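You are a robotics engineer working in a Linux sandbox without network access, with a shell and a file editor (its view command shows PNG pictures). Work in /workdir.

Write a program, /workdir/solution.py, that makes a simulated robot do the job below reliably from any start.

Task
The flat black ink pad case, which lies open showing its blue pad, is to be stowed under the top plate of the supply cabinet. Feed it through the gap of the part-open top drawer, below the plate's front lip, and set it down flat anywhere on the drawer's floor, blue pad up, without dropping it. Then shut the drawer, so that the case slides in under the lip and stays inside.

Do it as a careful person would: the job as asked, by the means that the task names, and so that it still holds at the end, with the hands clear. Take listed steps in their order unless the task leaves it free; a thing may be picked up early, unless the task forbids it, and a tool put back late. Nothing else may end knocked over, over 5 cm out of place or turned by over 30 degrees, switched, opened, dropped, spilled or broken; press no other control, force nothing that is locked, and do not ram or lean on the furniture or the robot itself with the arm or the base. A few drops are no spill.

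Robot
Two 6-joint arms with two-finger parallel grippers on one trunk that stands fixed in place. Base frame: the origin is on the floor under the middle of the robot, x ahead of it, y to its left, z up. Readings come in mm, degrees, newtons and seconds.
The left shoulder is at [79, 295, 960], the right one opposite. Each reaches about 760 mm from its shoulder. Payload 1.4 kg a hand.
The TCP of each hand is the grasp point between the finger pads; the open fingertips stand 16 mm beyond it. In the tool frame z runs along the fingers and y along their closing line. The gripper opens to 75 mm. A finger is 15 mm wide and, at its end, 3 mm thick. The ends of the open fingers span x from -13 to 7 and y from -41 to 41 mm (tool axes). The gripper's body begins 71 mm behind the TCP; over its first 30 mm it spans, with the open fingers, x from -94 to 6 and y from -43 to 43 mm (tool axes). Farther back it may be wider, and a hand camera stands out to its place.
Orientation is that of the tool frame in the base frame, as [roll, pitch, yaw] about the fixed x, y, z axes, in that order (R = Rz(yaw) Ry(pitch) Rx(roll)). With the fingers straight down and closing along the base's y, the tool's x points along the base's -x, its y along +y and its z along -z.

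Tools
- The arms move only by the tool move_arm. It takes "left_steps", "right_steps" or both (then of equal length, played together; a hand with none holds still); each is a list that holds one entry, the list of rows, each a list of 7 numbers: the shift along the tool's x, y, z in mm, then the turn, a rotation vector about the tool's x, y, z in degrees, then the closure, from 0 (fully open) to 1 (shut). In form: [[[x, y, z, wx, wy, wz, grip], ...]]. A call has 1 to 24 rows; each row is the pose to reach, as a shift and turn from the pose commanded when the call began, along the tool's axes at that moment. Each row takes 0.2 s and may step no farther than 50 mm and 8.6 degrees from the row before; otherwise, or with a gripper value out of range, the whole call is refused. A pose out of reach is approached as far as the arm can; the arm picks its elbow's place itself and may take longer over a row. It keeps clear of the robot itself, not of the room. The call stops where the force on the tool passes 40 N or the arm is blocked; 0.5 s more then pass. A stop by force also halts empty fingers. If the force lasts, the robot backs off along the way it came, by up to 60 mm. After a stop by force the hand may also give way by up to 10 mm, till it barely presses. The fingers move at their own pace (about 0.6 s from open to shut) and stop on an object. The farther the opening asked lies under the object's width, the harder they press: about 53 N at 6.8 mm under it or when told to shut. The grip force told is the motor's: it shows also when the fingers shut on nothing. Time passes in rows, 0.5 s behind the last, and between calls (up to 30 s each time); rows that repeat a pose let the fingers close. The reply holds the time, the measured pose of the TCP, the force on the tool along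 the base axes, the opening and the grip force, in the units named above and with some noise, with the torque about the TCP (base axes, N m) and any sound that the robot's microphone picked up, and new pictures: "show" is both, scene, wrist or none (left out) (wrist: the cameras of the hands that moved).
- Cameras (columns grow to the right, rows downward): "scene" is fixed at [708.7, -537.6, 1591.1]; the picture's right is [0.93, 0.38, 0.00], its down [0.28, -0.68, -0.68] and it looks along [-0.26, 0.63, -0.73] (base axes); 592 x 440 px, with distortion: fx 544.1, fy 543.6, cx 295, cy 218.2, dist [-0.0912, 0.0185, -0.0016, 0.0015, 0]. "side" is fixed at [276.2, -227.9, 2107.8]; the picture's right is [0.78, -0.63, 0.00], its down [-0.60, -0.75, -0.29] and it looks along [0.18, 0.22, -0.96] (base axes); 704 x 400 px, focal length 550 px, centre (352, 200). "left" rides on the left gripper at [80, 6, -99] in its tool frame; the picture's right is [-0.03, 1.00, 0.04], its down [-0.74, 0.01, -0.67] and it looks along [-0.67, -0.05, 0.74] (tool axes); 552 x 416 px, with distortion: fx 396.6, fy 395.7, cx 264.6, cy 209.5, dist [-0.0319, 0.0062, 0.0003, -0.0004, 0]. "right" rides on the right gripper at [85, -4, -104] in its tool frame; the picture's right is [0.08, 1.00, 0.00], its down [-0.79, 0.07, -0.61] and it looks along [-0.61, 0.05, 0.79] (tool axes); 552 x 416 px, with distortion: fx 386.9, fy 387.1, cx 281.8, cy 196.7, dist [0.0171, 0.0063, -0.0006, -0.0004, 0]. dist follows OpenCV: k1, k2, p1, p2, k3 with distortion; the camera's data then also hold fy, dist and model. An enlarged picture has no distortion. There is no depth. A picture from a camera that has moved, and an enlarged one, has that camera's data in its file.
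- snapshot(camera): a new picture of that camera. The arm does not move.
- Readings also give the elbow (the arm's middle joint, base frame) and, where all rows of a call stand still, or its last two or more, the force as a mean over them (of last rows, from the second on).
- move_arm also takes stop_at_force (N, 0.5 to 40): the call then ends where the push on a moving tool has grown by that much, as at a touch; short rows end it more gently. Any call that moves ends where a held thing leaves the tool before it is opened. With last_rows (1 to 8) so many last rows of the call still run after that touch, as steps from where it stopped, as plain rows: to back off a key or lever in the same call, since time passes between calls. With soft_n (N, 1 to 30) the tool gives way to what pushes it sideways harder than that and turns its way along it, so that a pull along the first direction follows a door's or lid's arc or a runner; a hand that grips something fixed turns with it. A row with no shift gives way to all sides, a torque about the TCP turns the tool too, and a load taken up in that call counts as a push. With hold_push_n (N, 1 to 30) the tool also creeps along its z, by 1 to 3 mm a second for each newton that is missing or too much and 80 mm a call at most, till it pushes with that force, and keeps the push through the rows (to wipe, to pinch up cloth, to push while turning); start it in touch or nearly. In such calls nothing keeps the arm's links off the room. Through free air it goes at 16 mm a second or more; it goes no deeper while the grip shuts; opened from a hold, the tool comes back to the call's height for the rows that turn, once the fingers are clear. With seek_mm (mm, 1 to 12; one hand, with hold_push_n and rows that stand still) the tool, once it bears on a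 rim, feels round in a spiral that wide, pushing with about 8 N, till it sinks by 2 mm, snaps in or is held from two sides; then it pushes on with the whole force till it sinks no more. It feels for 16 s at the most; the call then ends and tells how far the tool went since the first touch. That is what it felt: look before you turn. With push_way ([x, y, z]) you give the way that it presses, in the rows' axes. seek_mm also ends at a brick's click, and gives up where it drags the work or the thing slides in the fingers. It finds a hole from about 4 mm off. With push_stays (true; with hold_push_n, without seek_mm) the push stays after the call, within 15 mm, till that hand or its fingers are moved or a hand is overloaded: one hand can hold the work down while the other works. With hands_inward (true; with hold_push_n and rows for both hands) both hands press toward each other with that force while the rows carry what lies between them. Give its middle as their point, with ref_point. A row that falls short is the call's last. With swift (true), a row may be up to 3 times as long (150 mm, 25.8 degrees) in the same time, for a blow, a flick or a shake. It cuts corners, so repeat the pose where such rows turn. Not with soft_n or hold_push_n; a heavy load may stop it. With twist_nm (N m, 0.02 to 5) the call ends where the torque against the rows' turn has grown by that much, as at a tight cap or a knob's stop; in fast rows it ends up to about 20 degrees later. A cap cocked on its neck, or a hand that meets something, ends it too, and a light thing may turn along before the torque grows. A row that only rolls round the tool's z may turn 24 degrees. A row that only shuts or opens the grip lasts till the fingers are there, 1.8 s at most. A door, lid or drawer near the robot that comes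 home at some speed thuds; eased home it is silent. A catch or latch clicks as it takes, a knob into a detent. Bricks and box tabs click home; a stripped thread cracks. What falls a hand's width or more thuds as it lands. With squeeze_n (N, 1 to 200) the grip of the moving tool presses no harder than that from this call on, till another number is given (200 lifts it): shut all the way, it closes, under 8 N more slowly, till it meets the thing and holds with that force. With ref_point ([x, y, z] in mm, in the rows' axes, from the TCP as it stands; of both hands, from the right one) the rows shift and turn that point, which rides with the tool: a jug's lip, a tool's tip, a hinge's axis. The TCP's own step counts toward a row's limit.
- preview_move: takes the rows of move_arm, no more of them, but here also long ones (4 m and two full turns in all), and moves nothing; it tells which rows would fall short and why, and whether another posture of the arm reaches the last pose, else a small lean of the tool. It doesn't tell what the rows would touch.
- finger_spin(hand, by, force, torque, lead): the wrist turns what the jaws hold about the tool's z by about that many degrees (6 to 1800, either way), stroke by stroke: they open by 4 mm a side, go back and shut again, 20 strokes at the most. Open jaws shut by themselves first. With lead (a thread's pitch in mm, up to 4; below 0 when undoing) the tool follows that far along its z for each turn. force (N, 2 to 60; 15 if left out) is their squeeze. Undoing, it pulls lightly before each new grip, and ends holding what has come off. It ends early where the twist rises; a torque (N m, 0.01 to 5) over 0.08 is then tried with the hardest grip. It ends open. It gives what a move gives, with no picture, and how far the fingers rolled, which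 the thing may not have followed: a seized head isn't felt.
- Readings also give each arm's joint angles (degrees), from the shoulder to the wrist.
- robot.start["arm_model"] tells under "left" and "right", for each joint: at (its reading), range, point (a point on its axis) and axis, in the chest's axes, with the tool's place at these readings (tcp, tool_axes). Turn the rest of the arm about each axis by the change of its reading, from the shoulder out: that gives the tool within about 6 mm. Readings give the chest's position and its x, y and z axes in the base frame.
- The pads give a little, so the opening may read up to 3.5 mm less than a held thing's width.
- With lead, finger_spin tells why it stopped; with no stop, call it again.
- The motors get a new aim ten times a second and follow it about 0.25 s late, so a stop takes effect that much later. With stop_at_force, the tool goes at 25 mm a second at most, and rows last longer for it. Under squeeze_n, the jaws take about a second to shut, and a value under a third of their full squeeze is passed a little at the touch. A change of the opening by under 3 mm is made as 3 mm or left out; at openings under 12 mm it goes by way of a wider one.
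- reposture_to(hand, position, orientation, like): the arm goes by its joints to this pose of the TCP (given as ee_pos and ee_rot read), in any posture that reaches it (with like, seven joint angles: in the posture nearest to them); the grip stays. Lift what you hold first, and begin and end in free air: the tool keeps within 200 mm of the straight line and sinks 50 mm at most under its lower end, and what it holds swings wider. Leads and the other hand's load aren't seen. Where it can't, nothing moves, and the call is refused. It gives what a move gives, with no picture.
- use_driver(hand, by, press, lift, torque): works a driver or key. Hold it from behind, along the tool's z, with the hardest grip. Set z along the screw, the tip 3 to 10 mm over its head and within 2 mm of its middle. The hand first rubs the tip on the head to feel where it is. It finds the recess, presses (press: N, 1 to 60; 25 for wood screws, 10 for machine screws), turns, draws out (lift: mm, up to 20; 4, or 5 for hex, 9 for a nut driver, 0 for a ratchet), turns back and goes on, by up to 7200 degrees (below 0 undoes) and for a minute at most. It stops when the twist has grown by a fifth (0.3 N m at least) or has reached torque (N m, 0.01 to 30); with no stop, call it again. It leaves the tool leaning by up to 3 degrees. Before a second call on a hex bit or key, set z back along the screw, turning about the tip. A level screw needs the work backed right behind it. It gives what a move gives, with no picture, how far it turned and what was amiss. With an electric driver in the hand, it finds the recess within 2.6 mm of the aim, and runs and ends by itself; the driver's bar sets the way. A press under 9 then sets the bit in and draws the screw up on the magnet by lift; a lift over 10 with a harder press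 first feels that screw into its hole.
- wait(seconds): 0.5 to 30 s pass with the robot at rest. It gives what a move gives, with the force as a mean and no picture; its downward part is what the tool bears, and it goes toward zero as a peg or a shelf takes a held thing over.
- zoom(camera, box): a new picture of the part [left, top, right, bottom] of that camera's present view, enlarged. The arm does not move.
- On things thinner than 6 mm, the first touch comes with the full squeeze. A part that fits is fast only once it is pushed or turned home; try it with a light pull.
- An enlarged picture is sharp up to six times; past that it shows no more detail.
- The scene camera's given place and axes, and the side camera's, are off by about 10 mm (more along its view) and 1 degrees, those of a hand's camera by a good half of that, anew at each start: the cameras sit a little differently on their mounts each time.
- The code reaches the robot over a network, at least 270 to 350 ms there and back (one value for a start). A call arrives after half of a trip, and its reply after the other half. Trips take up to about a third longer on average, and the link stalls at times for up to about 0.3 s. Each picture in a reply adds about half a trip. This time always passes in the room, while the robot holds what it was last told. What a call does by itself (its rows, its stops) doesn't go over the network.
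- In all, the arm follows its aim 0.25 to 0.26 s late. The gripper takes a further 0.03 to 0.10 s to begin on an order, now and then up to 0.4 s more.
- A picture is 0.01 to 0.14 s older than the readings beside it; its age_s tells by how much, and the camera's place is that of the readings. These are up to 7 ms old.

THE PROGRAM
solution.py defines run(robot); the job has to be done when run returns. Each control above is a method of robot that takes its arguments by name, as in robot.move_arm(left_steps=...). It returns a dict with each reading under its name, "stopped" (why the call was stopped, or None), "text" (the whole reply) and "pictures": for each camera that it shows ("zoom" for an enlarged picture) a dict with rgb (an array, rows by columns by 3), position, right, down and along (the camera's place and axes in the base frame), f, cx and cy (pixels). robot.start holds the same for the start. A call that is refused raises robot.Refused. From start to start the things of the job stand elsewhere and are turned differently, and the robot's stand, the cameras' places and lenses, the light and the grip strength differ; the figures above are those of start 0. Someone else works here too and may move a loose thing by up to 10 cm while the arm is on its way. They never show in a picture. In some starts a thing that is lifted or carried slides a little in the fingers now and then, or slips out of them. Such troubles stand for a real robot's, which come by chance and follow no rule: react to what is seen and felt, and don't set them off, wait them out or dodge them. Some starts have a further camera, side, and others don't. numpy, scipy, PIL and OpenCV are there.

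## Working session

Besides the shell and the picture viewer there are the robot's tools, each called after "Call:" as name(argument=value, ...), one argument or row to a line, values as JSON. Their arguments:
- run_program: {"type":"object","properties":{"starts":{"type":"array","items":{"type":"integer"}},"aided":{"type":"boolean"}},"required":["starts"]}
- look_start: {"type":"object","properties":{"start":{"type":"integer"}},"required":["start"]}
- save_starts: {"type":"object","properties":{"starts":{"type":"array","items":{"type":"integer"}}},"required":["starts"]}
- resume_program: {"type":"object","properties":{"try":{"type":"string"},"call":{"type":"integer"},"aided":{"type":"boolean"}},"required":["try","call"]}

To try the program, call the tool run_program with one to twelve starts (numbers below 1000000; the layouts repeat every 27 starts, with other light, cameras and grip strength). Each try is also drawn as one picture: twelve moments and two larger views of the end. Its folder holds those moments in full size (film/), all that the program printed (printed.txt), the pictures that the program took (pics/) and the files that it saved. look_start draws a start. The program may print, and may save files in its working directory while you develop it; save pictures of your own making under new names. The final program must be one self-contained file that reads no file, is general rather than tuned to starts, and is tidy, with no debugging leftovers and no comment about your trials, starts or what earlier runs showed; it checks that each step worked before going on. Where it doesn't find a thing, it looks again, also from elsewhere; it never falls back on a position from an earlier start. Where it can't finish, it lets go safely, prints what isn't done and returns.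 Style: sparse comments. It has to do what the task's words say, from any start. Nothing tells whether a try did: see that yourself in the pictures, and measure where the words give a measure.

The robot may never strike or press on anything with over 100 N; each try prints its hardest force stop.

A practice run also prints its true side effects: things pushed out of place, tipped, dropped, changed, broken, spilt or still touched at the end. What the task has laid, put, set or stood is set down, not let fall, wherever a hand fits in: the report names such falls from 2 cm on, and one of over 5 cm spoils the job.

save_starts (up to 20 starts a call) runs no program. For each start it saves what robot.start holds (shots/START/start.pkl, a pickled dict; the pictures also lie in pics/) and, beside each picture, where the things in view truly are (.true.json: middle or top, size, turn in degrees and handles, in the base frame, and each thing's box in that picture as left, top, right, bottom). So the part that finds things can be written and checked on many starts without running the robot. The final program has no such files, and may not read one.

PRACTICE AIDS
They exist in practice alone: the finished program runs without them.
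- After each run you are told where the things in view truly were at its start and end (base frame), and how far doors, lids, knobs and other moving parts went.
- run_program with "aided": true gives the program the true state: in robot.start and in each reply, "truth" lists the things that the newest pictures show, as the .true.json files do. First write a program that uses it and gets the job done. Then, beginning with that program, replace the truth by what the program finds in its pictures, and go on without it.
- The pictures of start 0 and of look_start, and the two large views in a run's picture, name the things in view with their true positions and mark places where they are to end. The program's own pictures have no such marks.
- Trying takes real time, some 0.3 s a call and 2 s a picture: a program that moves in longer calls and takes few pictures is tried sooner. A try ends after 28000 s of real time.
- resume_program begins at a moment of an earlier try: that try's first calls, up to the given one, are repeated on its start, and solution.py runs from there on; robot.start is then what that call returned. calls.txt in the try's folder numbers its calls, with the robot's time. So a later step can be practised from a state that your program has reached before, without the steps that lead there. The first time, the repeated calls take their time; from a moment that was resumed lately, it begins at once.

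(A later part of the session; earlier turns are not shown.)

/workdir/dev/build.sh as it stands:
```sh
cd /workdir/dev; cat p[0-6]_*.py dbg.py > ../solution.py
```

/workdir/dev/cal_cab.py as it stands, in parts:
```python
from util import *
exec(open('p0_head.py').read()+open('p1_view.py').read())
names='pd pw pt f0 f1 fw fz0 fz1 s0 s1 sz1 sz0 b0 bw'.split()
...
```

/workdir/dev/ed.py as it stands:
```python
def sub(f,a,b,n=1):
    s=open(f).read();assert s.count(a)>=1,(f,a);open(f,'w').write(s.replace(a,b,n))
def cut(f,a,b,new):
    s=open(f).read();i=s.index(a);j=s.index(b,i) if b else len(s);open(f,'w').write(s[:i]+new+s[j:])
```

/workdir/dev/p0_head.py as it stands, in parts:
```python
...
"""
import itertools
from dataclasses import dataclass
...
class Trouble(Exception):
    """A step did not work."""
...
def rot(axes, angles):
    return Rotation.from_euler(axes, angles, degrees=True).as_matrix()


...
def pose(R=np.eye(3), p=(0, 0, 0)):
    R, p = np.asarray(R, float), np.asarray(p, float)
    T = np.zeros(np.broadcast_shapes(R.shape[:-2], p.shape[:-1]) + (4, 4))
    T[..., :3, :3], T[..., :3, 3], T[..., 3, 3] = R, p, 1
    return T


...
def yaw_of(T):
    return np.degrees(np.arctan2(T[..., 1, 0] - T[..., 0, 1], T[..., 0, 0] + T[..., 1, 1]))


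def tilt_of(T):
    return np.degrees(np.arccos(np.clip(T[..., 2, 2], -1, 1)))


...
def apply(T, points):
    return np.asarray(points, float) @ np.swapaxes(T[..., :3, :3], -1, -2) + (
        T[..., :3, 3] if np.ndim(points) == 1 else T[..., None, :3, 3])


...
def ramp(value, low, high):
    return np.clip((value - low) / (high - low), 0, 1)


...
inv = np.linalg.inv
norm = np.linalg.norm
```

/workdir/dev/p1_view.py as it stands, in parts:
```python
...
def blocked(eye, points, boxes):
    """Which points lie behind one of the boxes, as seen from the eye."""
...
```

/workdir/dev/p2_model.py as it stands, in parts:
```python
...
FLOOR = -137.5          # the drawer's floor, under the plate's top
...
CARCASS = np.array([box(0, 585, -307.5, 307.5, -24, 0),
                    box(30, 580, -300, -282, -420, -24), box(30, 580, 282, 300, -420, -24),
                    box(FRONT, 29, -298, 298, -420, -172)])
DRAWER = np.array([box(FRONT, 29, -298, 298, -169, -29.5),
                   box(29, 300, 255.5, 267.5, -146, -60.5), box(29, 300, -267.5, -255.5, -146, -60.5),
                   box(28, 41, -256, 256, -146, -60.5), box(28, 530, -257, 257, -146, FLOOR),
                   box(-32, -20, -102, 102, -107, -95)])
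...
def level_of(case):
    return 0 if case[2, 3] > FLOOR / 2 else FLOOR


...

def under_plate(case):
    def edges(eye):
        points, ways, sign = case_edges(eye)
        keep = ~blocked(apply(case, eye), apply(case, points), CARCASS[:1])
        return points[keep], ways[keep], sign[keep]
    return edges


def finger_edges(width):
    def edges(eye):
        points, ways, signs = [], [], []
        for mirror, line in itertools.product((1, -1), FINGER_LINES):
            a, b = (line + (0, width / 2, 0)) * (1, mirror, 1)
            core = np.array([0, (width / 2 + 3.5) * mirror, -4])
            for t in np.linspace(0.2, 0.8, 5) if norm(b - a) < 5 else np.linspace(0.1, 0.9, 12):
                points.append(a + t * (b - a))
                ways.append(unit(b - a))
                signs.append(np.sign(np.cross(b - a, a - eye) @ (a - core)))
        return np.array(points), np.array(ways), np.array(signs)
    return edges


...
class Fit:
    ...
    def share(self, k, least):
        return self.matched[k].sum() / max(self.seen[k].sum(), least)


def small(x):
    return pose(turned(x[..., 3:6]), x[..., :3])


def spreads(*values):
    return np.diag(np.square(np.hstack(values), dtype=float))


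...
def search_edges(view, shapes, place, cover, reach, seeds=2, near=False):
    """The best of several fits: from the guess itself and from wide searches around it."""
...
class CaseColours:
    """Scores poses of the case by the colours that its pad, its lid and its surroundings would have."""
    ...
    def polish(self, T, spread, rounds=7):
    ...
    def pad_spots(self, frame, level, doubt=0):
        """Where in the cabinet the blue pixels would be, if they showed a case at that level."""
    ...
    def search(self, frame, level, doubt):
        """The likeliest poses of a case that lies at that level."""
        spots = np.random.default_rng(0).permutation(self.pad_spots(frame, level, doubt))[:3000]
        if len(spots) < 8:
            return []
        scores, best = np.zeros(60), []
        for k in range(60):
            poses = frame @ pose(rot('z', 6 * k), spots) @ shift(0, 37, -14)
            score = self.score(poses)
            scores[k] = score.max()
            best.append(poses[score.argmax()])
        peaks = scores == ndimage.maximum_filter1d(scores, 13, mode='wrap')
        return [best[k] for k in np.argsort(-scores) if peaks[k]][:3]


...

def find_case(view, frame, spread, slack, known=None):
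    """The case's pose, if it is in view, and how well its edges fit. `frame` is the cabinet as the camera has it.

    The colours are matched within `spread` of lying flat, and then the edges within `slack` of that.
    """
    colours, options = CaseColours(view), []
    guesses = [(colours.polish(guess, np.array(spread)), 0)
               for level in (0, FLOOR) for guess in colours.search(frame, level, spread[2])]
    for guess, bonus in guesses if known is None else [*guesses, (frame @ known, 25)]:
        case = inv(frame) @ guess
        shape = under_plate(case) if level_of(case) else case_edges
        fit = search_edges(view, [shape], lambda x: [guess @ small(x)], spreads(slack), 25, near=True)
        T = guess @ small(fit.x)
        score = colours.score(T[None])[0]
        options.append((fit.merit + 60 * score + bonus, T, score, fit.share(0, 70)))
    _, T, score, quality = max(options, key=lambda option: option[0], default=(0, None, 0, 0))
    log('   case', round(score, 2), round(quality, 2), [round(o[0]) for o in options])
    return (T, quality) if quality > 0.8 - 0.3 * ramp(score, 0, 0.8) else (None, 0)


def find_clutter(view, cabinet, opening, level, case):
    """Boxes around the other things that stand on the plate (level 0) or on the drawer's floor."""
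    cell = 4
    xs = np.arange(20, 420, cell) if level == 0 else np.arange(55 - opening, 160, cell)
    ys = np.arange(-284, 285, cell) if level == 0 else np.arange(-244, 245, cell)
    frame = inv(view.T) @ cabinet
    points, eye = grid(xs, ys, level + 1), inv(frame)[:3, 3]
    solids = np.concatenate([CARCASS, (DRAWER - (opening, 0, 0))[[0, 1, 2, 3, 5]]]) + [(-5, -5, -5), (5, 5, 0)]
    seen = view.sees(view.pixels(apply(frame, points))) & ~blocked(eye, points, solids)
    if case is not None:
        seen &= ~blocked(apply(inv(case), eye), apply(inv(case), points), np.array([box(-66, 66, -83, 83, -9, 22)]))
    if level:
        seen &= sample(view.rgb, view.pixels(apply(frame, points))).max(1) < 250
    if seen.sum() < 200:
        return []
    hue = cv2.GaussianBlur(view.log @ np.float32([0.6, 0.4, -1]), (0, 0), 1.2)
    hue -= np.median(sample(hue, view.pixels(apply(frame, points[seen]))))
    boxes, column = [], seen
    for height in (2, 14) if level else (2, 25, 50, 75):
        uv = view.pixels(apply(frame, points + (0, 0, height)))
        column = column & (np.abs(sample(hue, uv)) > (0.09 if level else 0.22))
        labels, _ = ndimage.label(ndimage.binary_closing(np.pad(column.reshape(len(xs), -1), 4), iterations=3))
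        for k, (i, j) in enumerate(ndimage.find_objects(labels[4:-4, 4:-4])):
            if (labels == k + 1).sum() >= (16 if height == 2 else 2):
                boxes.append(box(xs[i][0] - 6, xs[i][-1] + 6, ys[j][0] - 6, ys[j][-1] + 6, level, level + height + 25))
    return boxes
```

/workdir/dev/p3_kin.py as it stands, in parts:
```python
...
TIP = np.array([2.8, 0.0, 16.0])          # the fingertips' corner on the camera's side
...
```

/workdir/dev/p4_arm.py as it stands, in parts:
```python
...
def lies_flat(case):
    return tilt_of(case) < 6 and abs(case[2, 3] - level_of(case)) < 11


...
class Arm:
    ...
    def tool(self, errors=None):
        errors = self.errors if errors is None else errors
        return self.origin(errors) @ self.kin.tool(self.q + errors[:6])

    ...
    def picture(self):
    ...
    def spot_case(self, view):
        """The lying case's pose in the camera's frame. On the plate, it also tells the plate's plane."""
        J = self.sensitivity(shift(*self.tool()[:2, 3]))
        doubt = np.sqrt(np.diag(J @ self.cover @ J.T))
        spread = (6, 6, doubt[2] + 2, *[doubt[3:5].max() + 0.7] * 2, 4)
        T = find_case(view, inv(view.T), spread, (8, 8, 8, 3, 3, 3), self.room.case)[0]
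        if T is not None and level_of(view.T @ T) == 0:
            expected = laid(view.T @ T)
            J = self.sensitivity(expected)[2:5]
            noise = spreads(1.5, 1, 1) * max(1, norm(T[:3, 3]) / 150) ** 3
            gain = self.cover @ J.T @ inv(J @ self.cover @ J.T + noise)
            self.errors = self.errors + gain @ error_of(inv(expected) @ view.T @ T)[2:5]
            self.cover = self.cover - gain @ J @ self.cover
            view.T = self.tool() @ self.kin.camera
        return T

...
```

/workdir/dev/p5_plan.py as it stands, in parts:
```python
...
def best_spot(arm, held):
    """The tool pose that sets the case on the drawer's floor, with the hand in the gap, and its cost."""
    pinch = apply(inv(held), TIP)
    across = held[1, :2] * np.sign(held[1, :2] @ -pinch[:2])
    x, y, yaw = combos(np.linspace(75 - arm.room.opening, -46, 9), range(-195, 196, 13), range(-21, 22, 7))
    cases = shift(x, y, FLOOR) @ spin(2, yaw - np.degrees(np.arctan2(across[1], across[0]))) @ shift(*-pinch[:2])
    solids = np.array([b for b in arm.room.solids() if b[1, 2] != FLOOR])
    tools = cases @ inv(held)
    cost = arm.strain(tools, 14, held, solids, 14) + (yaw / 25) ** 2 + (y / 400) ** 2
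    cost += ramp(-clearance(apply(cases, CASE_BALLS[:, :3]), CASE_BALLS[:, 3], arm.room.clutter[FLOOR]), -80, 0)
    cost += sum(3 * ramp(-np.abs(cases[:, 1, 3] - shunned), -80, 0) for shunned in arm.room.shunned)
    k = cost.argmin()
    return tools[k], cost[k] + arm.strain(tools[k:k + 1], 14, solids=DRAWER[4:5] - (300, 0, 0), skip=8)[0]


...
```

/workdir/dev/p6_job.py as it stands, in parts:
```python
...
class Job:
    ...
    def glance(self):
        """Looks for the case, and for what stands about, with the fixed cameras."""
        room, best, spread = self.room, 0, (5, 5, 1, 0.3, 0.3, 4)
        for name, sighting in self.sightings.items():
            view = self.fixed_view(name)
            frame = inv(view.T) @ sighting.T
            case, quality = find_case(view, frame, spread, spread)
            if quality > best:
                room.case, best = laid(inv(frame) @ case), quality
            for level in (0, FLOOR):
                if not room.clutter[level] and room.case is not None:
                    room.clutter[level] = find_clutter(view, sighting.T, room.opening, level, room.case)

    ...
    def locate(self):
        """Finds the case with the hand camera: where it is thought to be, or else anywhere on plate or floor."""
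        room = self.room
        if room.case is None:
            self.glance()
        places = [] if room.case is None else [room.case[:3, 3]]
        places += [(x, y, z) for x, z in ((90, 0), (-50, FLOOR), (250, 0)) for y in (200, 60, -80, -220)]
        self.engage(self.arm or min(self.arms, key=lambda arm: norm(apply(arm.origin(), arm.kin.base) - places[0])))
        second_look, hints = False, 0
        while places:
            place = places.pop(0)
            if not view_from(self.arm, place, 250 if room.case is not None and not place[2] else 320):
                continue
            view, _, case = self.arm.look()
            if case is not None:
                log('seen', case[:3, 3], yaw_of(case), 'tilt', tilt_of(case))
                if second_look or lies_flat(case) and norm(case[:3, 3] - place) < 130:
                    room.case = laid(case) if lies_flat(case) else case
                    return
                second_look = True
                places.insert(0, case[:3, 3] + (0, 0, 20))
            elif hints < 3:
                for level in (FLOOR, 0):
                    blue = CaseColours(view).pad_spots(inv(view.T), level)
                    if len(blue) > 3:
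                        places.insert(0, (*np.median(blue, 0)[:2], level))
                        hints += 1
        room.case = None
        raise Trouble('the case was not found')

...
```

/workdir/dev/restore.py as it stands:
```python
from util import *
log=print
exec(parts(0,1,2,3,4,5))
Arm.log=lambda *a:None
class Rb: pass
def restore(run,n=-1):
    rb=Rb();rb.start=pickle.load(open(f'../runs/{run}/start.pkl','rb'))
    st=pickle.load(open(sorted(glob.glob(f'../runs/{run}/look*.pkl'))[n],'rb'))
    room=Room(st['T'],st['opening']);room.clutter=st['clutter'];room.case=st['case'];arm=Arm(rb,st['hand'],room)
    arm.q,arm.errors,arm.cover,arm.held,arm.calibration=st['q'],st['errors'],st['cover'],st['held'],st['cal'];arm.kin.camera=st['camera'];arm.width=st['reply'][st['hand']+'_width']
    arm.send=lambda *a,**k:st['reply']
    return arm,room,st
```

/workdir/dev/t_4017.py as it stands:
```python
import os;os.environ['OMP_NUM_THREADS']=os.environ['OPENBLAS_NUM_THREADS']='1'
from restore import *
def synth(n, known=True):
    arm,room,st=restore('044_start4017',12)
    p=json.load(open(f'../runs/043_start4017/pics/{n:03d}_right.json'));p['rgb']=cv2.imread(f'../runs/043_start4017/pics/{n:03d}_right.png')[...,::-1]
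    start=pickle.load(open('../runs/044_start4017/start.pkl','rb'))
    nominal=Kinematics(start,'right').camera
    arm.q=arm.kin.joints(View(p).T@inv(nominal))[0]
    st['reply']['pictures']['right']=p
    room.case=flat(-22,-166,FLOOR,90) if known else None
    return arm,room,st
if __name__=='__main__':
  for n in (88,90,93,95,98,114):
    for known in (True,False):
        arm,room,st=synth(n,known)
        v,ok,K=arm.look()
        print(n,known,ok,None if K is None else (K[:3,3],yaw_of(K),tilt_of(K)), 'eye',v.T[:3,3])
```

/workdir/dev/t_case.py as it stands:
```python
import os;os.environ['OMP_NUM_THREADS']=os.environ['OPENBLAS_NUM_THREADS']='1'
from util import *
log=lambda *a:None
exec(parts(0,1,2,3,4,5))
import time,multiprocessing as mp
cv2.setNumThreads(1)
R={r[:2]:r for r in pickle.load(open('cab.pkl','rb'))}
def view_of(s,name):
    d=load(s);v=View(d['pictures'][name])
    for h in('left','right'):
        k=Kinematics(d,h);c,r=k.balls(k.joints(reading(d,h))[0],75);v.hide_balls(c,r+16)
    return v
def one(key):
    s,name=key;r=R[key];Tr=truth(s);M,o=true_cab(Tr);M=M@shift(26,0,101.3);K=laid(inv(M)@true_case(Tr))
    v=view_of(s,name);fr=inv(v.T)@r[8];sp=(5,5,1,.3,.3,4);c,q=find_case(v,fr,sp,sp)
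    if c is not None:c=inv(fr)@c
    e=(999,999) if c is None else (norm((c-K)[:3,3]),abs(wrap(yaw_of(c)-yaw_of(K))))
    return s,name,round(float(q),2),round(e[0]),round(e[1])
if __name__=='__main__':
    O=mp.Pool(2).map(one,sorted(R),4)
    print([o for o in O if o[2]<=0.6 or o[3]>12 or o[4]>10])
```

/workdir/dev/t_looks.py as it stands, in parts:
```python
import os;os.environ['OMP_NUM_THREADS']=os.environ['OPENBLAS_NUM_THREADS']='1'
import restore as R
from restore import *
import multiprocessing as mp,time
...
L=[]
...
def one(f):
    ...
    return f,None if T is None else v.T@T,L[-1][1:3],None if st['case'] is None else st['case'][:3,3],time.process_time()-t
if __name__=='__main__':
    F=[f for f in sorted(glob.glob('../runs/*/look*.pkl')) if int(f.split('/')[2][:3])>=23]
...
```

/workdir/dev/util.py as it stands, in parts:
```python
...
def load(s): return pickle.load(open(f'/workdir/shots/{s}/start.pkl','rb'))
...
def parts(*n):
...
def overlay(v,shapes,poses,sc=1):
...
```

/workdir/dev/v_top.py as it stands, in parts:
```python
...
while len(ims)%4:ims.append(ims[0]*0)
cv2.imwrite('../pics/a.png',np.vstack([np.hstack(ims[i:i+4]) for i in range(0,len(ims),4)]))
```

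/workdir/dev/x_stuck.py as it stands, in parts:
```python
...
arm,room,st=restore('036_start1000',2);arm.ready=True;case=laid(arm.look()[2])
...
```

```bash
cd /workdir/dev; cat p0_head.py | head -30; cat > e1.py <<'E'
from ed import *
f='p2_model.py'
cut(f,'def under_plate(case):','def finger_edges','')
sub(f,'''def find_case(view, frame, spread, slack, known=None):''','''def floor_view(view, frame, opening):
    """A copy of the view, with the part of the drawer's floor hidden that lies behind plate or walls."""
    eye, uv = inv(frame)[:3, 3], np.stack(np.meshgrid(*(np.arange(1.5, n, 4) for n in view.size)), -1)
    rays = view.rays(uv) @ frame[:3, :3]
    points = eye + rays * (FLOOR + 10 - eye[2]) / np.minimum(rays[:, 2:], -0.01)
    covered = blocked(eye, points, np.concatenate([CARCASS[:3], DRAWER[:4] - (opening, 0, 0)]))
    covered &= (points[:, 0] > 35 - opening) & (points[:, 0] < 200) & (np.abs(points[:, 1]) < 262)
    view = copy.copy(view)
    view.hidden = view.hidden | cv2.resize(np.uint8(covered).reshape(uv.shape[:2]), view.size)
    return view


def find_case(view, frame, opening, spread, slack, known=None):''')
cut(f,'''    colours, options = CaseColours(view), []''','''    _, T, score, quality = max(options''','''    options = []
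    for level, view in ((0, view), (FLOOR, floor_view(view, frame, opening))):
        colours = CaseColours(view)
        guesses = [(colours.polish(guess, np.array(spread)), 0) for guess in colours.search(frame, level, spread[2])]
        if known is not None and level_of(known) == level:
            guesses.append((frame @ known, 25))
        for guess, bonus in guesses:
            fit = search_edges(view, [case_edges], lambda x: [guess @ small(x)], spreads(slack), 25, near=True)
            T = guess @ small(fit.x)
            score = colours.score(T[None])[0]
            options.append((fit.merit + 60 * score + bonus, T, score, fit.share(0, 70)))
''')
sub('p0_head.py','import itertools','import copy\nimport itertools')
sub('p4_arm.py','find_case(view, inv(view.T), spread,','find_case(view, inv(view.T), self.room.opening, spread,')
sub('p6_job.py','find_case(view, frame, spread, spread)','find_case(view, frame, room.opening, spread, spread)')
sub('t_case.py','find_case(v,fr,sp,sp)','find_case(v,fr,o,sp,sp)')
E
PYTHONPATH=. python3 e1.py; python3 t_4017.py
```

```text
"""Stow the open ink pad case in the part-open top drawer, then shut the drawer.

Lengths are in mm and angles in degrees; poses are 4 x 4 matrices.
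Cabinet frame: origin on the middle of the top plate's upper front edge, x into the cabinet, z up.
Case frame: origin under the middle of the hinge, x along it, y toward the lid, z up.
"""
import itertools
from dataclasses import dataclass

import cv2
import numpy as np
from scipy import ndimage
from scipy.sparse.csgraph import dijkstra
from scipy.spatial.transform import Rotation


class Trouble(Exception):
    """A step did not work."""


class Hopeless(Exception):
    """Trying again would not help."""


# ---------------------------------------------------------------- geometry

def rot(axes, angles):
    return Rotation.from_euler(axes, angles, degrees=True).as_matrix()


   case 0.54 0.7 [-7, -15, -22, 66, 0, -8, 91]
88 True True (array([ -14. , -160.8, -137.9]), np.float64(90.06146271578478), np.float64(0.7793589622564011)) eye [ -16.  -386.5  177.2]
   case 0.54 0.7 [-7, -15, -22, 66, 0, -8]
88 False True (array([ -13.9, -161.3, -137.1]), np.float64(90.04042552005882), np.float64(0.873765605617457)) eye [ -16.  -386.5  177.2]
   case 0.49 0.59 [-9, 4, -7, -5, 83]
90 True True None eye [ -11.3 -424.   186.5]
   case 0.19 0.04 [-9, 4, -7, -5]
90 False True None eye [ -11.3 -424.   186.5]
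   case 0.54 0.49 [-1, -96, 8, -6, 81]
93 True True None eye [ -13.8 -447.4  182.6]
   case 0.23 0.06 [-1, -96, 8, -6]
93 False True None eye [ -13.8 -447.4  182.6]
   case 0.48 0.69 [-11, -8, -13, 3, -15, -22, 87]
95 True True (array([ -14.1, -161.8, -136.7]), np.float64(90.3750557727453), np.float64(0.8260223858512082)) eye [  -9.6 -378.2  177.4]
   case 0.14 0.09 [-11, -8, -13, 3, -15, -22]
95 False True None eye [  -9.3 -378.2  177.5]
   case 0.51 0.67 [-6, -9, -8, 10, -7, -23, 88]
98 True True (array([ -14.1, -161.5, -137.2]), np.float64(90.25206830919815), np.float64(0.5354045989178545)) eye [ -10.4 -381.9  179.3]
   case 0.25 0.1 [-6, -9, -8, 10, -7, -23]
98 False True None eye [ -10.1 -381.9  179.4]
   case 0.74 0.63 [-35, -26, -34, 73, 4, -17, 98]
114 True True (array([ -18.6, -165.1, -137.6]), np.float64(90.04255695193557), np.float64(0.3880131593790644)) eye [ -33.1 -299.4  185.2]
   case 0.74 0.61 [-35, -26, -34, 73, 4, -17]
114 False True (array([ -18.5, -165.3, -137. ]), np.float64(90.2735514360621), np.float64(0.9368595423303142)) eye [ -33.1 -299.3  185.2]
```

```bash
cd /workdir/dev; cat > e1.py <<'E'
from ed import *
f='p2_model.py'
cut(f,'''        spots = np.random.default_rng(0).permutation''','''            score = self.score(poses)''','''        spots, random = self.pad_spots(frame, level, doubt), np.random.default_rng(0)
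        if len(spots) < 8:
            return []
        spots, on_pad = random.permutation(spots)[:3000], np.array([0, -37, 14])
        if level:       # the pad's middle may be hidden there
            spots, on_pad = random.choice(spots, 2000), random.uniform((-40, -62, 14), (40, -10, 14), (2000, 3))
        scores, best = np.zeros(60), []
        for k in range(60):
            poses = frame @ pose(rot('z', 6 * k), spots) @ pose(p=-on_pad)
''')
sub(f,"fit.share(0, 70)))","fit.share(0, 56 if level else 70)))")
E
PYTHONPATH=. python3 e1.py; time python3 t_4017.py;  timeout 560 python3 t_looks.py looks_new.pkl
```

```text
   case 0.54 0.88 [-7, -15, -22, 65, 25, 91]
88 True True (array([ -14. , -160.8, -137.9]), np.float64(90.06146271578478), np.float64(0.7793589622564011)) eye [ -16.  -386.5  177.2]
   case 0.54 0.84 [-7, -15, -22, 65, 25]
88 False True (array([ -13.8, -162.1, -136.1]), np.float64(90.03933274292888), np.float64(1.2721812035072562)) eye [ -16.  -386.5  177.2]
   case 0.49 0.73 [-9, 51, 25, 83]
90 True True (array([ -13.8, -162.6, -136.4]), np.float64(89.87839670741505), np.float64(0.6038532471211889)) eye [ -11.8 -423.8  186.4]
   case 0.48 0.57 [-9, 51, 25]
90 False True None eye [ -11.3 -424.   186.5]
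   case 0.54 0.61 [-1, -96, 53, 31, 6, 81]
93 True True (array([ -14.2, -162.3, -136.7]), np.float64(89.99549766966436), np.float64(0.5493172681046595)) eye [ -13.8 -447.2  182.3]
   case 0.56 0.48 [-1, -96, 53, 31, 6]
93 False True None eye [ -13.8 -447.4  182.6]
   case 0.48 0.86 [-11, -8, -13, 59, 30, 3, 87]
95 True True (array([ -14.1, -161.8, -136.7]), np.float64(90.3750557727453), np.float64(0.8260223858512082)) eye [  -9.6 -378.2  177.4]
   case 0.46 0.82 [-11, -8, -13, 59, 30, 3]
95 False True (array([ -13.8, -163.4, -134.5]), np.float64(90.36342332303235), np.float64(1.222576373538812)) eye [  -9.5 -378.2  177.5]
   case 0.51 0.84 [-6, -9, -8, 60, 32, 5, 88]
98 True True (array([ -14.1, -161.5, -137.2]), np.float64(90.25206830919815), np.float64(0.5354045989178545)) eye [ -10.4 -381.9  179.3]
   case 0.48 0.82 [-6, -9, -8, 60, 32, 5]
98 False True (array([ -13.7, -164. , -133.8]), np.float64(90.17647949414699), np.float64(1.1415164407466638)) eye [ -10.3 -381.9  179.3]
   case 0.74 0.79 [-35, -26, -34, 72, 8, -6, 98]
114 True True (array([ -18.6, -165.1, -137.6]), np.float64(90.04255695193557), np.float64(0.3880131593790644)) eye [ -33.1 -299.4  185.2]
   case 0.74 0.77 [-35, -26, -34, 72, 8, -6]
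114 False True (array([ -18.8, -164.5, -138.7]), np.float64(90.15264674620936), np.float64(0.3293958464343572)) eye [ -33.1 -299.4  185.2]
1781 906 844 0.6443431476445918
real	0m24.778s
user	0m24.435s
sys	0m0.408s
```

```bash
cd /workdir/dev; cat > t_cmp.py <<'E'
from restore import *
A={o[0]:o for o in pickle.load(open('looks_old.pkl','rb'))};B={o[0]:o for o in pickle.load(open('looks_new.pkl','rb'))}
def d(o): return (None if o[1] is None else (np.round(o[1][:3,3]).tolist(),round(float(yaw_of(o[1]))),round(float(tilt_of(o[1])),1)),tuple(map(float,o[2])))
for f in A:
    a,b=A[f],B[f]
    if (a[1] is None)!=(b[1] is None) or a[1] is not None and (norm((a[1]-b[1])[:3,3])>6 or lies_flat(a[1])!=lies_flat(b[1])):
        print(f[8:],d(a),d(b),a[3])
print('floor',[(float(b[2][0]),float(b[2][1])) for b in B.values() if b[1] is not None and level_of(b[1]) and b[2][1]<0.75])
print('none',sorted([(float(b[2][1]),float(b[2][0])) for b in B.values() if b[1] is None])[::-1][:25])
print(sum(b[1] is not None and level_of(b[1])!=0 for b in B.values()), [ (b[0][8:],d(b)) for b in B.values() if b[1] is not None and level_of(b[1])!=0 and not lies_flat(b[1])])
E
python3 t_cmp.py; timeout 500 python3 t_case.py
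```

```text
027_start4/look10.pkl (([-27.0, 11.0, -148.0], -1, 0.2), (1.12, 0.91)) (([-28.0, 23.0, -137.0], -1, 0.9), (1.16, 0.77)) None
028_start1002/look14.pkl (([8.0, -145.0, -142.0], -2, 7.5), (1.13, 0.84)) (([-1.0, -145.0, -139.0], 0, 0.9), (0.85, 0.89)) [   1.7 -148.7 -137.5]
floor []
none [(0.71, 0.17), (0.71, 0.14), (0.69, 0.21), (0.69, 0.2), (0.67, 0.2), (0.66, 0.34), (0.64, 0.22), (0.63, 0.25), (0.63, 0.25), (0.63, 0.21), (0.63, 0.17), (0.63, 0.15), (0.61, 0.26), (0.61, 0.21), (0.61, 0.2), (0.61, 0.2), (0.6, 0.34), (0.6, 0.31), (0.6, 0.23), (0.6, 0.19), (0.6, 0.18), (0.56, 0.26), (0.56, 0.25), (0.56, 0.16), (0.53, 0.68)]
108 [('033_start86/look24.pkl', (([-33.0, -65.0, -126.0], -178, 0.9), (1.27, 0.96))), ('036_start86/look22.pkl', (([-41.0, -69.0, -125.0], 180, 1.4), (1.3, 0.98)))]
[(3, 'side', 0.0, 999, 999), (5, 'side', 0.0, 999, 999), (30, 'scene', 0.0, 999, 999), (32, 'scene', 0.0, 999, 999), (32, 'side', 0.0, 999, 999), (43, 'side', 0.0, 999, 999), (79, 'side', 0.0, 999, 999), (99, 'side', 1.0, 13, 0)]
```

```bash
cd /workdir/dev; cat > x_fp.py <<'E'
import restore as R
from restore import *
B=pickle.load(open('looks_new.pkl','rb'))
F=sorted([b for b in B if b[1] is None],key=lambda b:-b[2][1]-0.375*b[2][0])[:12]
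src=parts(2);i=src.index('def find_case');j=src.index('def find_clutter')
exec(src[i:j].replace("    return (T, quality) if","    LAST[:] = [T, view]\n    return (T, quality) if"),R.__dict__);R.LAST=[]
ims=[]
for b in F:
    f=b[0];run=f.split('/')[2];n=sorted(glob.glob(f'../runs/{run}/look*.pkl')).index(f)
    arm,room,st=restore(run,n);v=arm.picture();arm.spot_case(v);T,fv=R.LAST
    im=overlay(fv,[case_edges],[T]);cv2.putText(im,f[8:]+str(tuple(map(float,b[2]))),(5,15),0,.5,(0,255,255));ims.append(cv2.resize(im,(440,330)))
cv2.imwrite('../pics/a.png',np.vstack([np.hstack(ims[i:i+4]) for i in (0,4,8)]))
E
python3 x_fp.py
```

```text
   case 0.34 0.66 [78]
   case 0.68 0.53 [66, 1, 21, -112]
   case 0.17 0.71 [-40, -29, 70]
   case 0.21 0.69 [-34, -17, -26, 69]
   case 0.68 0.51 [63, 26, 22, -119]
   case 0.2 0.69 [-26, -29, -5, 71]
   case 0.14 0.71 [68]
   case 0.2 0.67 [70]
   case 0.34 0.6 [44, 13, 19, -85]
   case 0.25 0.63 [-35, -12, -14, 70]
   case 0.25 0.63 [70]
   case 0.22 0.64 [-30, -20, 68]
```

View /workdir/pics/a.png

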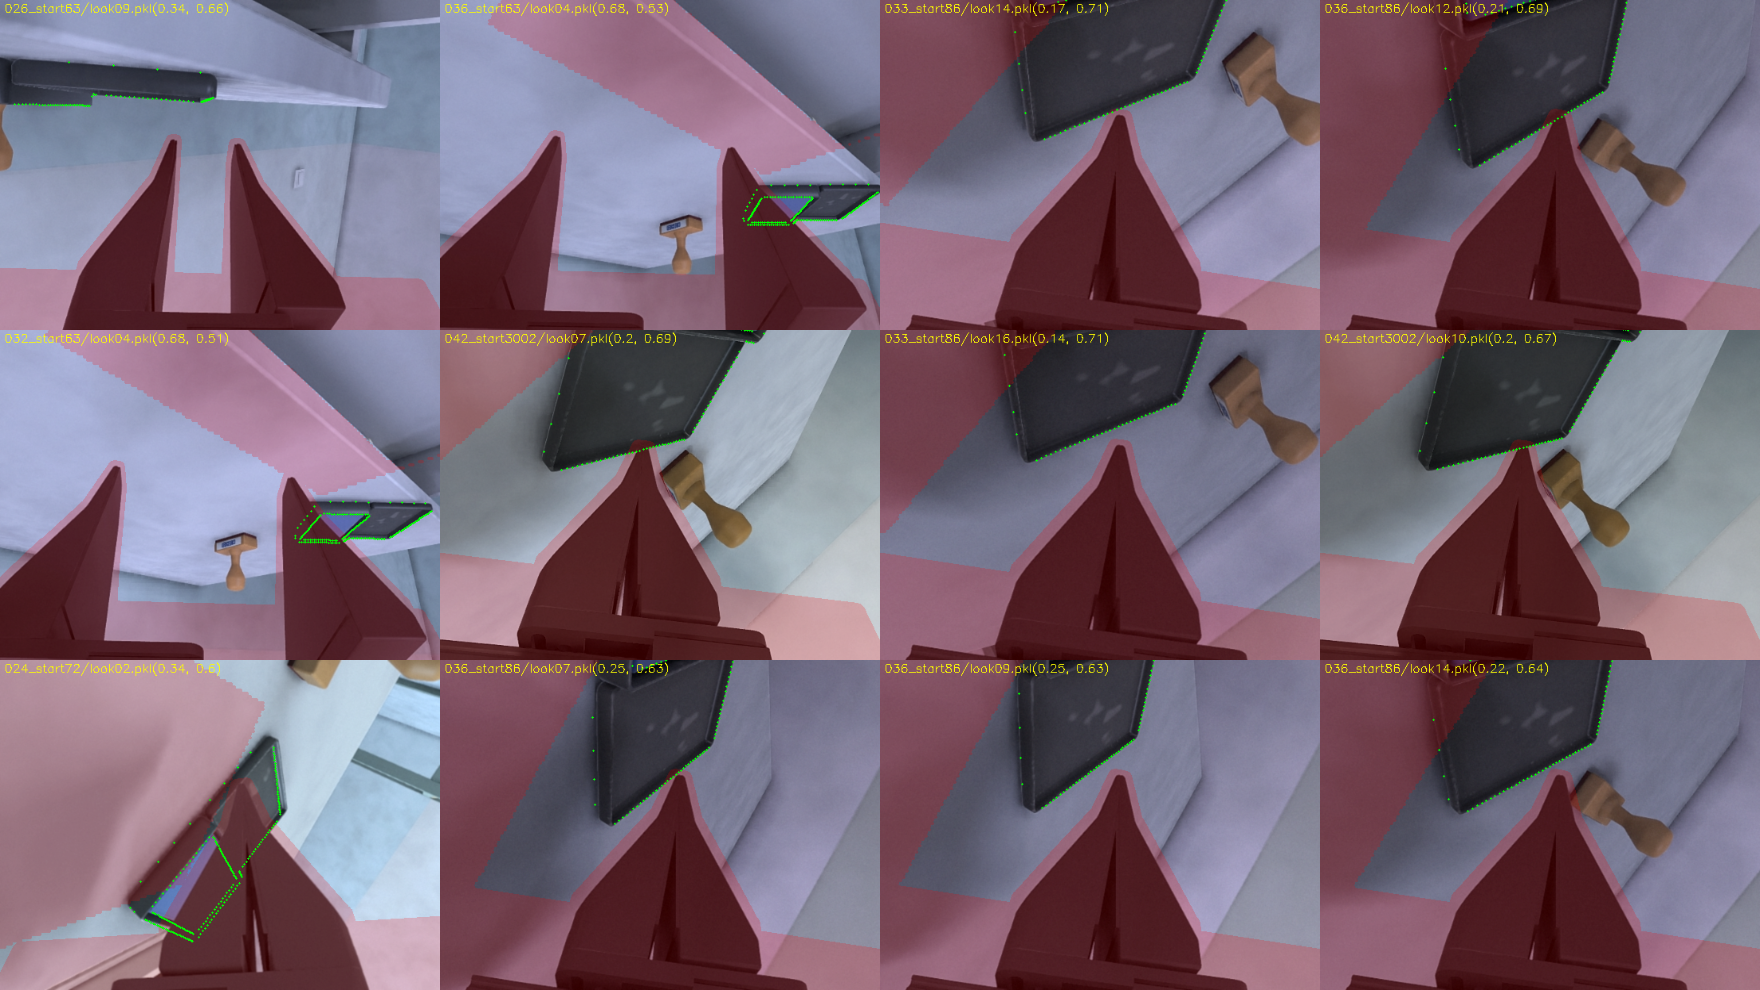

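```bash
cd /workdir/dev; cat > x_fp2.py <<'E'
import os;os.environ['OMP_NUM_THREADS']=os.environ['OPENBLAS_NUM_THREADS']='1'
import restore as R
from restore import *
import multiprocessing as mp
cv2.setNumThreads(1)
L=[];R.log=lambda *a:L.append(a)
B=pickle.load(open('looks_new.pkl','rb'))
src=parts(2);i=src.index('def find_case');j=src.index('def find_clutter')
exec(src[i:j].replace("((0, view), (FLOOR, floor_view(view, frame, opening)))","((FLOOR, floor_view(view, frame, opening)),)"),R.__dict__)
def one(b):
    f=b[0];run=f.split('/')[2];n=sorted(glob.glob(f'../runs/{run}/look*.pkl')).index(f)
    arm,room,st=restore(run,n);v=arm.picture();T=arm.spot_case(v);s,q=map(float,L[-1][1:3])
    return round(q-0.8+0.3*float(ramp(s,0,.8)),2),s,q,f[8:]
if __name__=='__main__':
    O=mp.Pool(2).map(one,[b for b in B if b[1] is None or not level_of(b[1])],8)
    for o in sorted(O)[::-1][:12]:print(o)
    n=k=0
    for d in sorted(glob.glob('../runs/0[234]*/')):
        for i,f in enumerate(sorted(glob.glob(d+'look*.pkl'))):
            try: arm,room,st=restore(d.split('/')[2],i)
            except Exception: continue
            if arm.held is not None and apply(arm.tool(),TIP)[2]<-95:
                n+=1;eye=(arm.tool()@arm.kin.camera)[:3,3]
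                if blocked(eye,apply(arm.tool(),TIP)[None]+(0,0,5),(DRAWER-(room.opening,0,0))[:4])[0] or abs(eye[1])>267 and eye[2]<-30: print(f[8:],eye,180-tilt_of(arm.tool()));k+=1
    print(n,k)
E
timeout 570 python3 x_fp2.py
```

```text
(0.0, 0.43, 0.64, '024_start96/look03.pkl')
(-0.21, 0.36, 0.46, '027_start5/look01.pkl')
(-0.25, 0.43, 0.39, '024_start72/look05.pkl')
(-0.25, 0.42, 0.39, '024_start69/look04.pkl')
(-0.26, 0.34, 0.41, '028_start1004/look01.pkl')
(-0.26, 0.0, 0.54, '024_start50/look13.pkl')
(-0.28, -0.01, 0.52, '024_start50/look14.pkl')
(-0.3, 0.06, 0.48, '024_start50/look15.pkl')
(-0.33, 0.16, 0.41, '039_start19/look11.pkl')
(-0.37, 0.23, 0.34, '023_start10/look02.pkl')
(-0.39, 0.33, 0.29, '023_start10/look03.pkl')
(-0.41, 0.33, 0.27, '024_start50/look09.pkl')
044_start4017/look11.pkl [ -73.1 -301.1  -32.2] 23.407339038443098
101 1
```

```bash
cd /workdir/dev; cat > e1.py <<'E'
from ed import *
sub('p5_plan.py','''    k = cost.argmin()
    return tools[k], cost[k] + arm.strain''','''    cost += 3 * blocked(apply(tools, arm.kin.camera[:3, 3]), apply(cases, (0, 0, 16)), solids)
    k = cost.argmin()
    return tools[k], cost[k] + arm.strain''')
sub('p6_job.py','''        room.case = None
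        raise Trouble('the case was not found')''','''        if room.case is None or level_of(room.case) == 0:
            room.case = None
            raise Trouble('the case was not found')
        print('The case is out of sight in the drawer.')''')
E
PYTHONPATH=. python3 e1.py; cat t_plan.py; python3 - <<'E'
import pickle,numpy as np
for b in pickle.load(open('looks_new.pkl','rb')):
    if '024_start96/look03' in b[0]:print(b)
E
```

```text
import os;os.environ['OMP_NUM_THREADS']=os.environ['OPENBLAS_NUM_THREADS']='1'
from util import *
exec(parts(0,1,2,3,4,5))
import time,multiprocessing as mp
cv2.setNumThreads(1)
R={r[:2]:r for r in pickle.load(open('cab.pkl','rb'))}
class Rb: pass
def setup(s):
    rb=Rb();rb.start=d=load(s);Tr=truth(s);M,o=true_cab(Tr);M=M@shift(26,0,101.3);room=Room(M,o);room.case=laid(inv(M)@true_case(Tr))
    v=View(d['pictures']['scene']);r=R[s,'scene']
    for h in('left','right'):k=Kinematics(d,h);c,rr=k.balls(k.joints(reading(d,h))[0],75);v.hide_balls(c,rr+16)
    for lv in(0,FLOOR): room.clutter[lv]=find_clutter(v,r[8],r[9],lv,room.case)
    if 'roll of clear tape' in Tr:
        c=apply(inv(M),np.array(Tr['roll of clear tape']['centre']));room.clutter[FLOOR]+=[box(c[0]-54,c[0]+54,c[1]-54,c[1]+54,FLOOR,FLOOR+39)]
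    arms=[Arm(rb,h,room) for h in('left','right')]
    for arm, other in itertools.permutations(arms):
        centres, radii = other.kin.balls(other.joints(rest_pose(other))[0], OPEN)
        arm.body = np.array([*TRUNK, bounds(np.vstack([centres, other.kin.base]), radii.max() + 10)])
    return room,arms
L=[]
def log(*a):L.append(a)
def one(s):
    room,arms=setup(s);t=time.time();p=next_move(arms,room,0,0);t=time.time()-t;c=L[-1][1]
    d=min(norm(apply(a.origin(),a.kin.base)[:2]-room.case[:2,3]) for a in arms)
    out=f'{s} yaw{yaw_of(room.T):.0f} o{room.opening:.0f} d{d:.0f} t{t:.0f} '+' '.join(map(str,L[-1][1:]))
    if p and p.goal is None:
        sp,c1=best_spot(p.arm,inv(p.hold));w,c2=way_in(p.arm,inv(p.hold),sp);out+=f' {apply(sp,TIP)[:2].round()} {c1:.1f} {c2:.1f} tilt{tilt_of(w@inv(p.hold)).max():.0f}'
    P=[push_pose(a) for a in arms];i=np.argmin([q[1] for q in P])
    try:
        for a in arms:a.follow=lambda p,pace,a=a:setattr(a,'q',a.joints(p[-1])[0]);a.grip=lambda w,a=a:setattr(a,'width',w);park(a)
        arms[i].travel(shift(-room.opening-30)@P[i][0]);assert P[i][1]<4
    except (Trouble,AssertionError) as t:c=99;out+=f' PUSH {P[i][1]} {t}'
    return c,out
if __name__=='__main__':
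    O=mp.Pool(2).map(one,eval(sys.argv[1]),1);th=float(sys.argv[2])
    for c,o in O:
        if c>th:print(o)
    print(np.percentile([c for c,o in O],[25,50,75,90]),sum('STOP' in o for c,o in O))
('../runs/024_start96/look03.pkl', array([[-7.81905652e-01,  6.23392699e-01,  2.25702567e-03,
         6.14374781e+01],
       [-6.23318706e-01, -7.81859896e-01,  1.29958681e-02,
         2.42845350e+02],
       [ 9.86620713e-03,  8.75469638e-03,  9.99913003e-01,
        -3.04268614e-01],
       [ 0.00000000e+00,  0.00000000e+00,  0.00000000e+00,
         1.00000000e+00]]), (np.float64(1.48), np.float64(0.89)), array([ 62., 240.,   0.]), 1.2649165320000009)
```

View /workdir/runs/024_start96/look03.jpg

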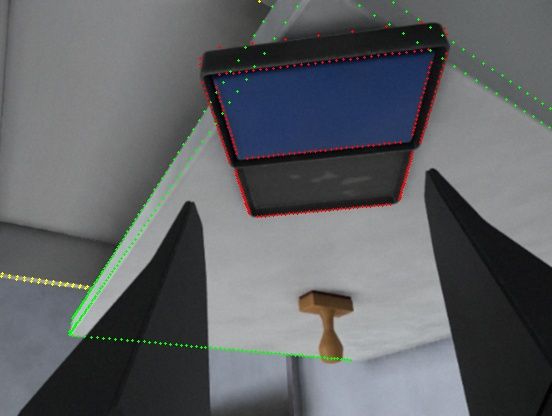

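```bash
cd /workdir/dev; timeout 570 python3 t_plan.py "range(100)" 12; sh build.sh
```

```text
19 yaw3 o175 d684 t3 13.1 right  26.0 [-54.  24.   2.] 60 (array([62., 10.]), 112)
37 yaw46 o153 d635 t3 12.3 left  26.0 [54. 24.  2.] 60 (array([ 90., 240.]), 170)
39 yaw-47 o164 d910 t0 80
40 yaw6 o185 d725 t1 12.6 left drag 0 [-35.4  32.5   5.7] 58 (array([  90., -174.]), -12)
63 yaw-46 o156 d813 t1 26.9 right drag 0 [-45.  -68.5  16.8] 64 (array([  62., -128.]), 45)
69 yaw47 o185 d648 t2 16.3 left drag 0 [-26.4  29.4   5.5] 48 (array([ 90., 194.]), -142)
86 yaw-95 o220 d806 t1 25.0 right drag 26.0 [41.7 39.4 21.3] 67 (array([90., 10.]), -133)
96 yaw47 o172 d648 t2 13.3 left drag 0 [-26.4  29.4   5.5] 48 (array([ 90., 194.]), -142)
[ 1.8  2.7  5.5 10.8] 0
```

Call:
run_program(
  starts=[4017,4044,4071,4098,5001,5002,5003,5004],
)

```text
start 4017: the program ran to its end; ended at 180 s after 86 calls; force stops 0; side effects: none; picture: runs/045_start4017/film.png
truly, at the start (base frame, mm): ink pad middle [845.0, -393.0, 914.0], turned 33.0 degrees; top supply cabinet drawer inside top [624.0, -411.0, 768.0], turned -180.0 degrees; top supply cabinet drawer middle [624.0, -345.0, 787.0], slid to 185.0 (shut 0.0, open 475.0); pen middle [647.0, -413.0, 773.0], turned -48.0 degrees; rubber stamp middle [629.0, -557.0, 945.0], turned -90.0 degrees
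truly, at the end (base frame, mm): ink pad middle [609.0, -468.0, 776.0], turned 98.0 degrees; top supply cabinet drawer middle [625.0, -530.0, 787.0], slid to -0.0 (shut 0.0, open 475.0); rubber stamp middle [629.0, -557.0, 945.0], turned -90.0 degrees
truly, parts that move: top supply cabinet drawer slides from 0 (shut) to 475 (open) mm: 185 at the start, 0 to 185 on the way, -0 at the end; second supply cabinet drawer slides from 0 (shut) to 475 (open) mm: 0 at the start, 0 to 0 on the way, 0 at the end; third supply cabinet drawer slides from 0 (shut) to 475 (open) mm: 0 at the start, 0 to 0 on the way, 0 at the end

start 4044: the program ran to its end; ended at 196 s after 90 calls; force stops 0; side effects: none; picture: runs/045_start4044/film.png
truly, at the start (base frame, mm): ink pad middle [845.0, -393.0, 909.0], turned 33.0 degrees; top supply cabinet drawer inside top [624.0, -411.0, 763.0], turned -180.0 degrees; top supply cabinet drawer middle [623.0, -345.0, 782.0], slid to 185.0 (shut 0.0, open 475.0); rubber stamp middle [629.0, -557.0, 940.0], turned -90.0 degrees; pen middle [647.0, -413.0, 768.0], turned -48.0 degrees
truly, at the end (base frame, mm): ink pad middle [629.0, -466.0, 771.0], turned 98.0 degrees; top supply cabinet drawer middle [625.0, -530.0, 782.0], slid to -0.0 (shut 0.0, open 475.0); rubber stamp middle [629.0, -557.0, 940.0], turned -90.0 degrees
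truly, parts that move: top supply cabinet drawer slides from 0 (shut) to 475 (open) mm: 185 at the start, 0 to 185 on the way, -0 at the end; second supply cabinet drawer slides from 0 (shut) to 475 (open) mm: 0 at the start, 0 to 0 on the way, 0 at the end; third supply cabinet drawer slides from 0 (shut) to 475 (open) mm: 0 at the start, 0 to 0 on the way, 0 at the end
Trying again: the case is not seen where it was.

start 4071: the program ran to its end; ended at 141 s after 69 calls; force stops 0; side effects: none; picture: runs/045_start4071/film.png
truly, at the start (base frame, mm): ink pad middle [463.0, 174.0, 899.0], turned 168.0 degrees; top supply cabinet drawer middle [562.0, -41.0, 772.0], slid to 219.4 (shut 0.0, open 475.0); roll of clear tape middle [477.0, 107.0, 766.0], turned 85.0 degrees
truly, at the end (base frame, mm): ink pad middle [667.0, 91.0, 762.0], turned -134.0 degrees; top supply cabinet drawer middle [716.0, 115.0, 772.0], slid to -0.0 (shut 0.0, open 475.0); roll of clear tape middle [631.0, 264.0, 766.0], turned 85.0 degrees
truly, parts that move: top supply cabinet drawer slides from 0 (shut) to 475 (open) mm: 219.4 at the start, 0 to 219.4 on the way, -0 at the end; second supply cabinet drawer slides from 0 (shut) to 475 (open) mm: 0 at the start, 0 to 0 on the way, 0 at the end; third supply cabinet drawer slides from 0 (shut) to 475 (open) mm: 0 at the start, 0 to 0 on the way, 0 at the end

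start 4098: the program ran to its end; ended at 135 s after 67 calls; force stops 0; side effects: none; picture: runs/045_start4098/film.png
truly, at the start (base frame, mm): ink pad middle [604.0, 316.0, 905.0], turned 168.0 degrees; top supply cabinet drawer middle [713.0, 112.0, 778.0], slid to 204.6 (shut 0.0, open 475.0)
truly, at the end (base frame, mm): ink pad middle [833.0, 239.0, 767.0], turned 129.0 degrees; top supply cabinet drawer middle [856.0, 257.0, 778.0], slid to -0.0 (shut 0.0, open 475.0)
truly, parts that move: top supply cabinet drawer slides from 0 (shut) to 475 (open) mm: 204.6 at the start, -0 to 204.6 on the way, -0 at the end; second supply cabinet drawer slides from 0 (shut) to 475 (open) mm: 0 at the start, 0 to 0 on the way, 0 at the end; third supply cabinet drawer slides from 0 (shut) to 475 (open) mm: 0 at the start, 0 to 0 on the way, 0 at the end

start 5001: the program ran to its end; ended at 187 s after 89 calls; force stops 0; side effects: none; picture: runs/045_start5001/film.png
truly, at the start (base frame, mm): ink pad middle [394.0, 652.0, 911.0], turned 25.0 degrees; top supply cabinet drawer inside top [607.0, 675.0, 766.0], turned 3.0 degrees; top supply cabinet drawer middle [611.0, 609.0, 784.0], slid to 185.0 (shut 0.0, open 475.0); roll of clear tape middle [483.0, 594.0, 777.0], turned 151.0 degrees
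truly, at the end (base frame, mm): ink pad middle [636.0, 731.0, 774.0], turned 86.0 degrees; top supply cabinet drawer middle [601.0, 794.0, 784.0], slid to -0.0 (shut 0.0, open 475.0); packing carton middle [644.0, -664.0, 1042.0], turned 93.0 degrees
truly, parts that move: top supply cabinet drawer slides from 0 (shut) to 475 (open) mm: 185 at the start, -0 to 185 on the way, -0 at the end; second supply cabinet drawer slides from 0 (shut) to 475 (open) mm: 0 at the start, 0 to 0 on the way, 0 at the end; notebook cover turns from 0 (shut) to 185 (open) degrees: -0 at the start, -0 to -0 on the way, -0 at the end; third supply cabinet drawer slides from 0 (shut) to 475 (open) mm: 0 at the start, 0 to 0 on the way, 0 at the end

start 5002: the program ran to its end; ended at 126 s after 62 calls; force stops 0; side effects: none; picture: runs/045_start5002/film.png
truly, at the start (base frame, mm): ink pad middle [513.0, 349.0, 903.0], turned 66.0 degrees; top supply cabinet drawer inside top [678.0, 213.0, 758.0], turned -39.0 degrees; top supply cabinet drawer middle [636.0, 161.0, 776.0], slid to 214.8 (shut 0.0, open 475.0); roll of clear tape middle [537.0, 301.0, 770.0], turned 91.0 degrees
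truly, at the end (base frame, mm): ink pad middle [786.0, 265.0, 766.0], turned 50.0 degrees; top supply cabinet drawer middle [771.0, 328.0, 776.0], slid to -0.0 (shut 0.0, open 475.0)
truly, parts that move: top supply cabinet drawer slides from 0 (shut) to 475 (open) mm: 214.8 at the start, -0 to 214.8 on the way, -0 at the end; second supply cabinet drawer slides from 0 (shut) to 475 (open) mm: 0 at the start, 0 to 0 on the way, 0 at the end; third supply cabinet drawer slides from 0 (shut) to 475 (open) mm: 0 at the start, 0 to 0 on the way, 0 at the end

start 5003: the program ran to its end; ended at 127 s after 62 calls; force stops 0; side effects: none; picture: runs/045_start5003/film.png
truly, at the start (base frame, mm): ink pad middle [655.0, 211.0, 904.0], turned 127.0 degrees; top supply cabinet drawer inside top [799.0, 102.0, 758.0], turned -46.0 degrees; top supply cabinet drawer middle [752.0, 55.0, 777.0], slid to 185.0 (shut 0.0, open 475.0)
truly, at the end (base frame, mm): ink pad middle [845.0, 146.0, 766.0], turned 119.0 degrees; top supply cabinet drawer middle [885.0, 184.0, 777.0], slid to -0.0 (shut 0.0, open 475.0)
truly, parts that move: top supply cabinet drawer slides from 0 (shut) to 475 (open) mm: 185 at the start, 0 to 185 on the way, -0 at the end; second supply cabinet drawer slides from 0 (shut) to 475 (open) mm: 0 at the start, 0 to 0 on the way, 0 at the end; notebook cover turns from 0 (shut) to 185 (open) degrees: -0 at the start, -0 to -0 on the way, -0 at the end; third supply cabinet drawer slides from 0 (shut) to 475 (open) mm: 0 at the start, 0 to 0 on the way, 0 at the end

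start 5004: the program ran to its end; ended at 139 s after 66 calls; force stops 0; side effects: none; picture: runs/045_start5004/film.png
truly, at the start (base frame, mm): ink pad middle [471.0, 141.0, 903.0], turned 89.0 degrees; top supply cabinet drawer middle [549.0, -64.0, 776.0], slid to 222.4 (shut 0.0, open 475.0); roll of clear tape middle [468.0, 87.0, 770.0], turned 84.0 degrees
truly, at the end (base frame, mm): ink pad middle [685.0, 44.0, 766.0], turned 37.0 degrees; top supply cabinet drawer middle [709.0, 90.0, 776.0], slid to -0.0 (shut 0.0, open 475.0); rubber stamp middle [681.0, 159.0, 934.0], turned 44.0 degrees; roll of clear tape middle [631.0, 243.0, 770.0], turned 84.0 degrees
truly, parts that move: top supply cabinet drawer slides from 0 (shut) to 475 (open) mm: 222.4 at the start, 0 to 222.4 on the way, -0 at the end; second supply cabinet drawer slides from 0 (shut) to 475 (open) mm: 0 at the start, 0 to 0 on the way, 0 at the end; third supply cabinet drawer slides from 0 (shut) to 475 (open) mm: 0 at the start, 0 to 0 on the way, 0 at the end
```

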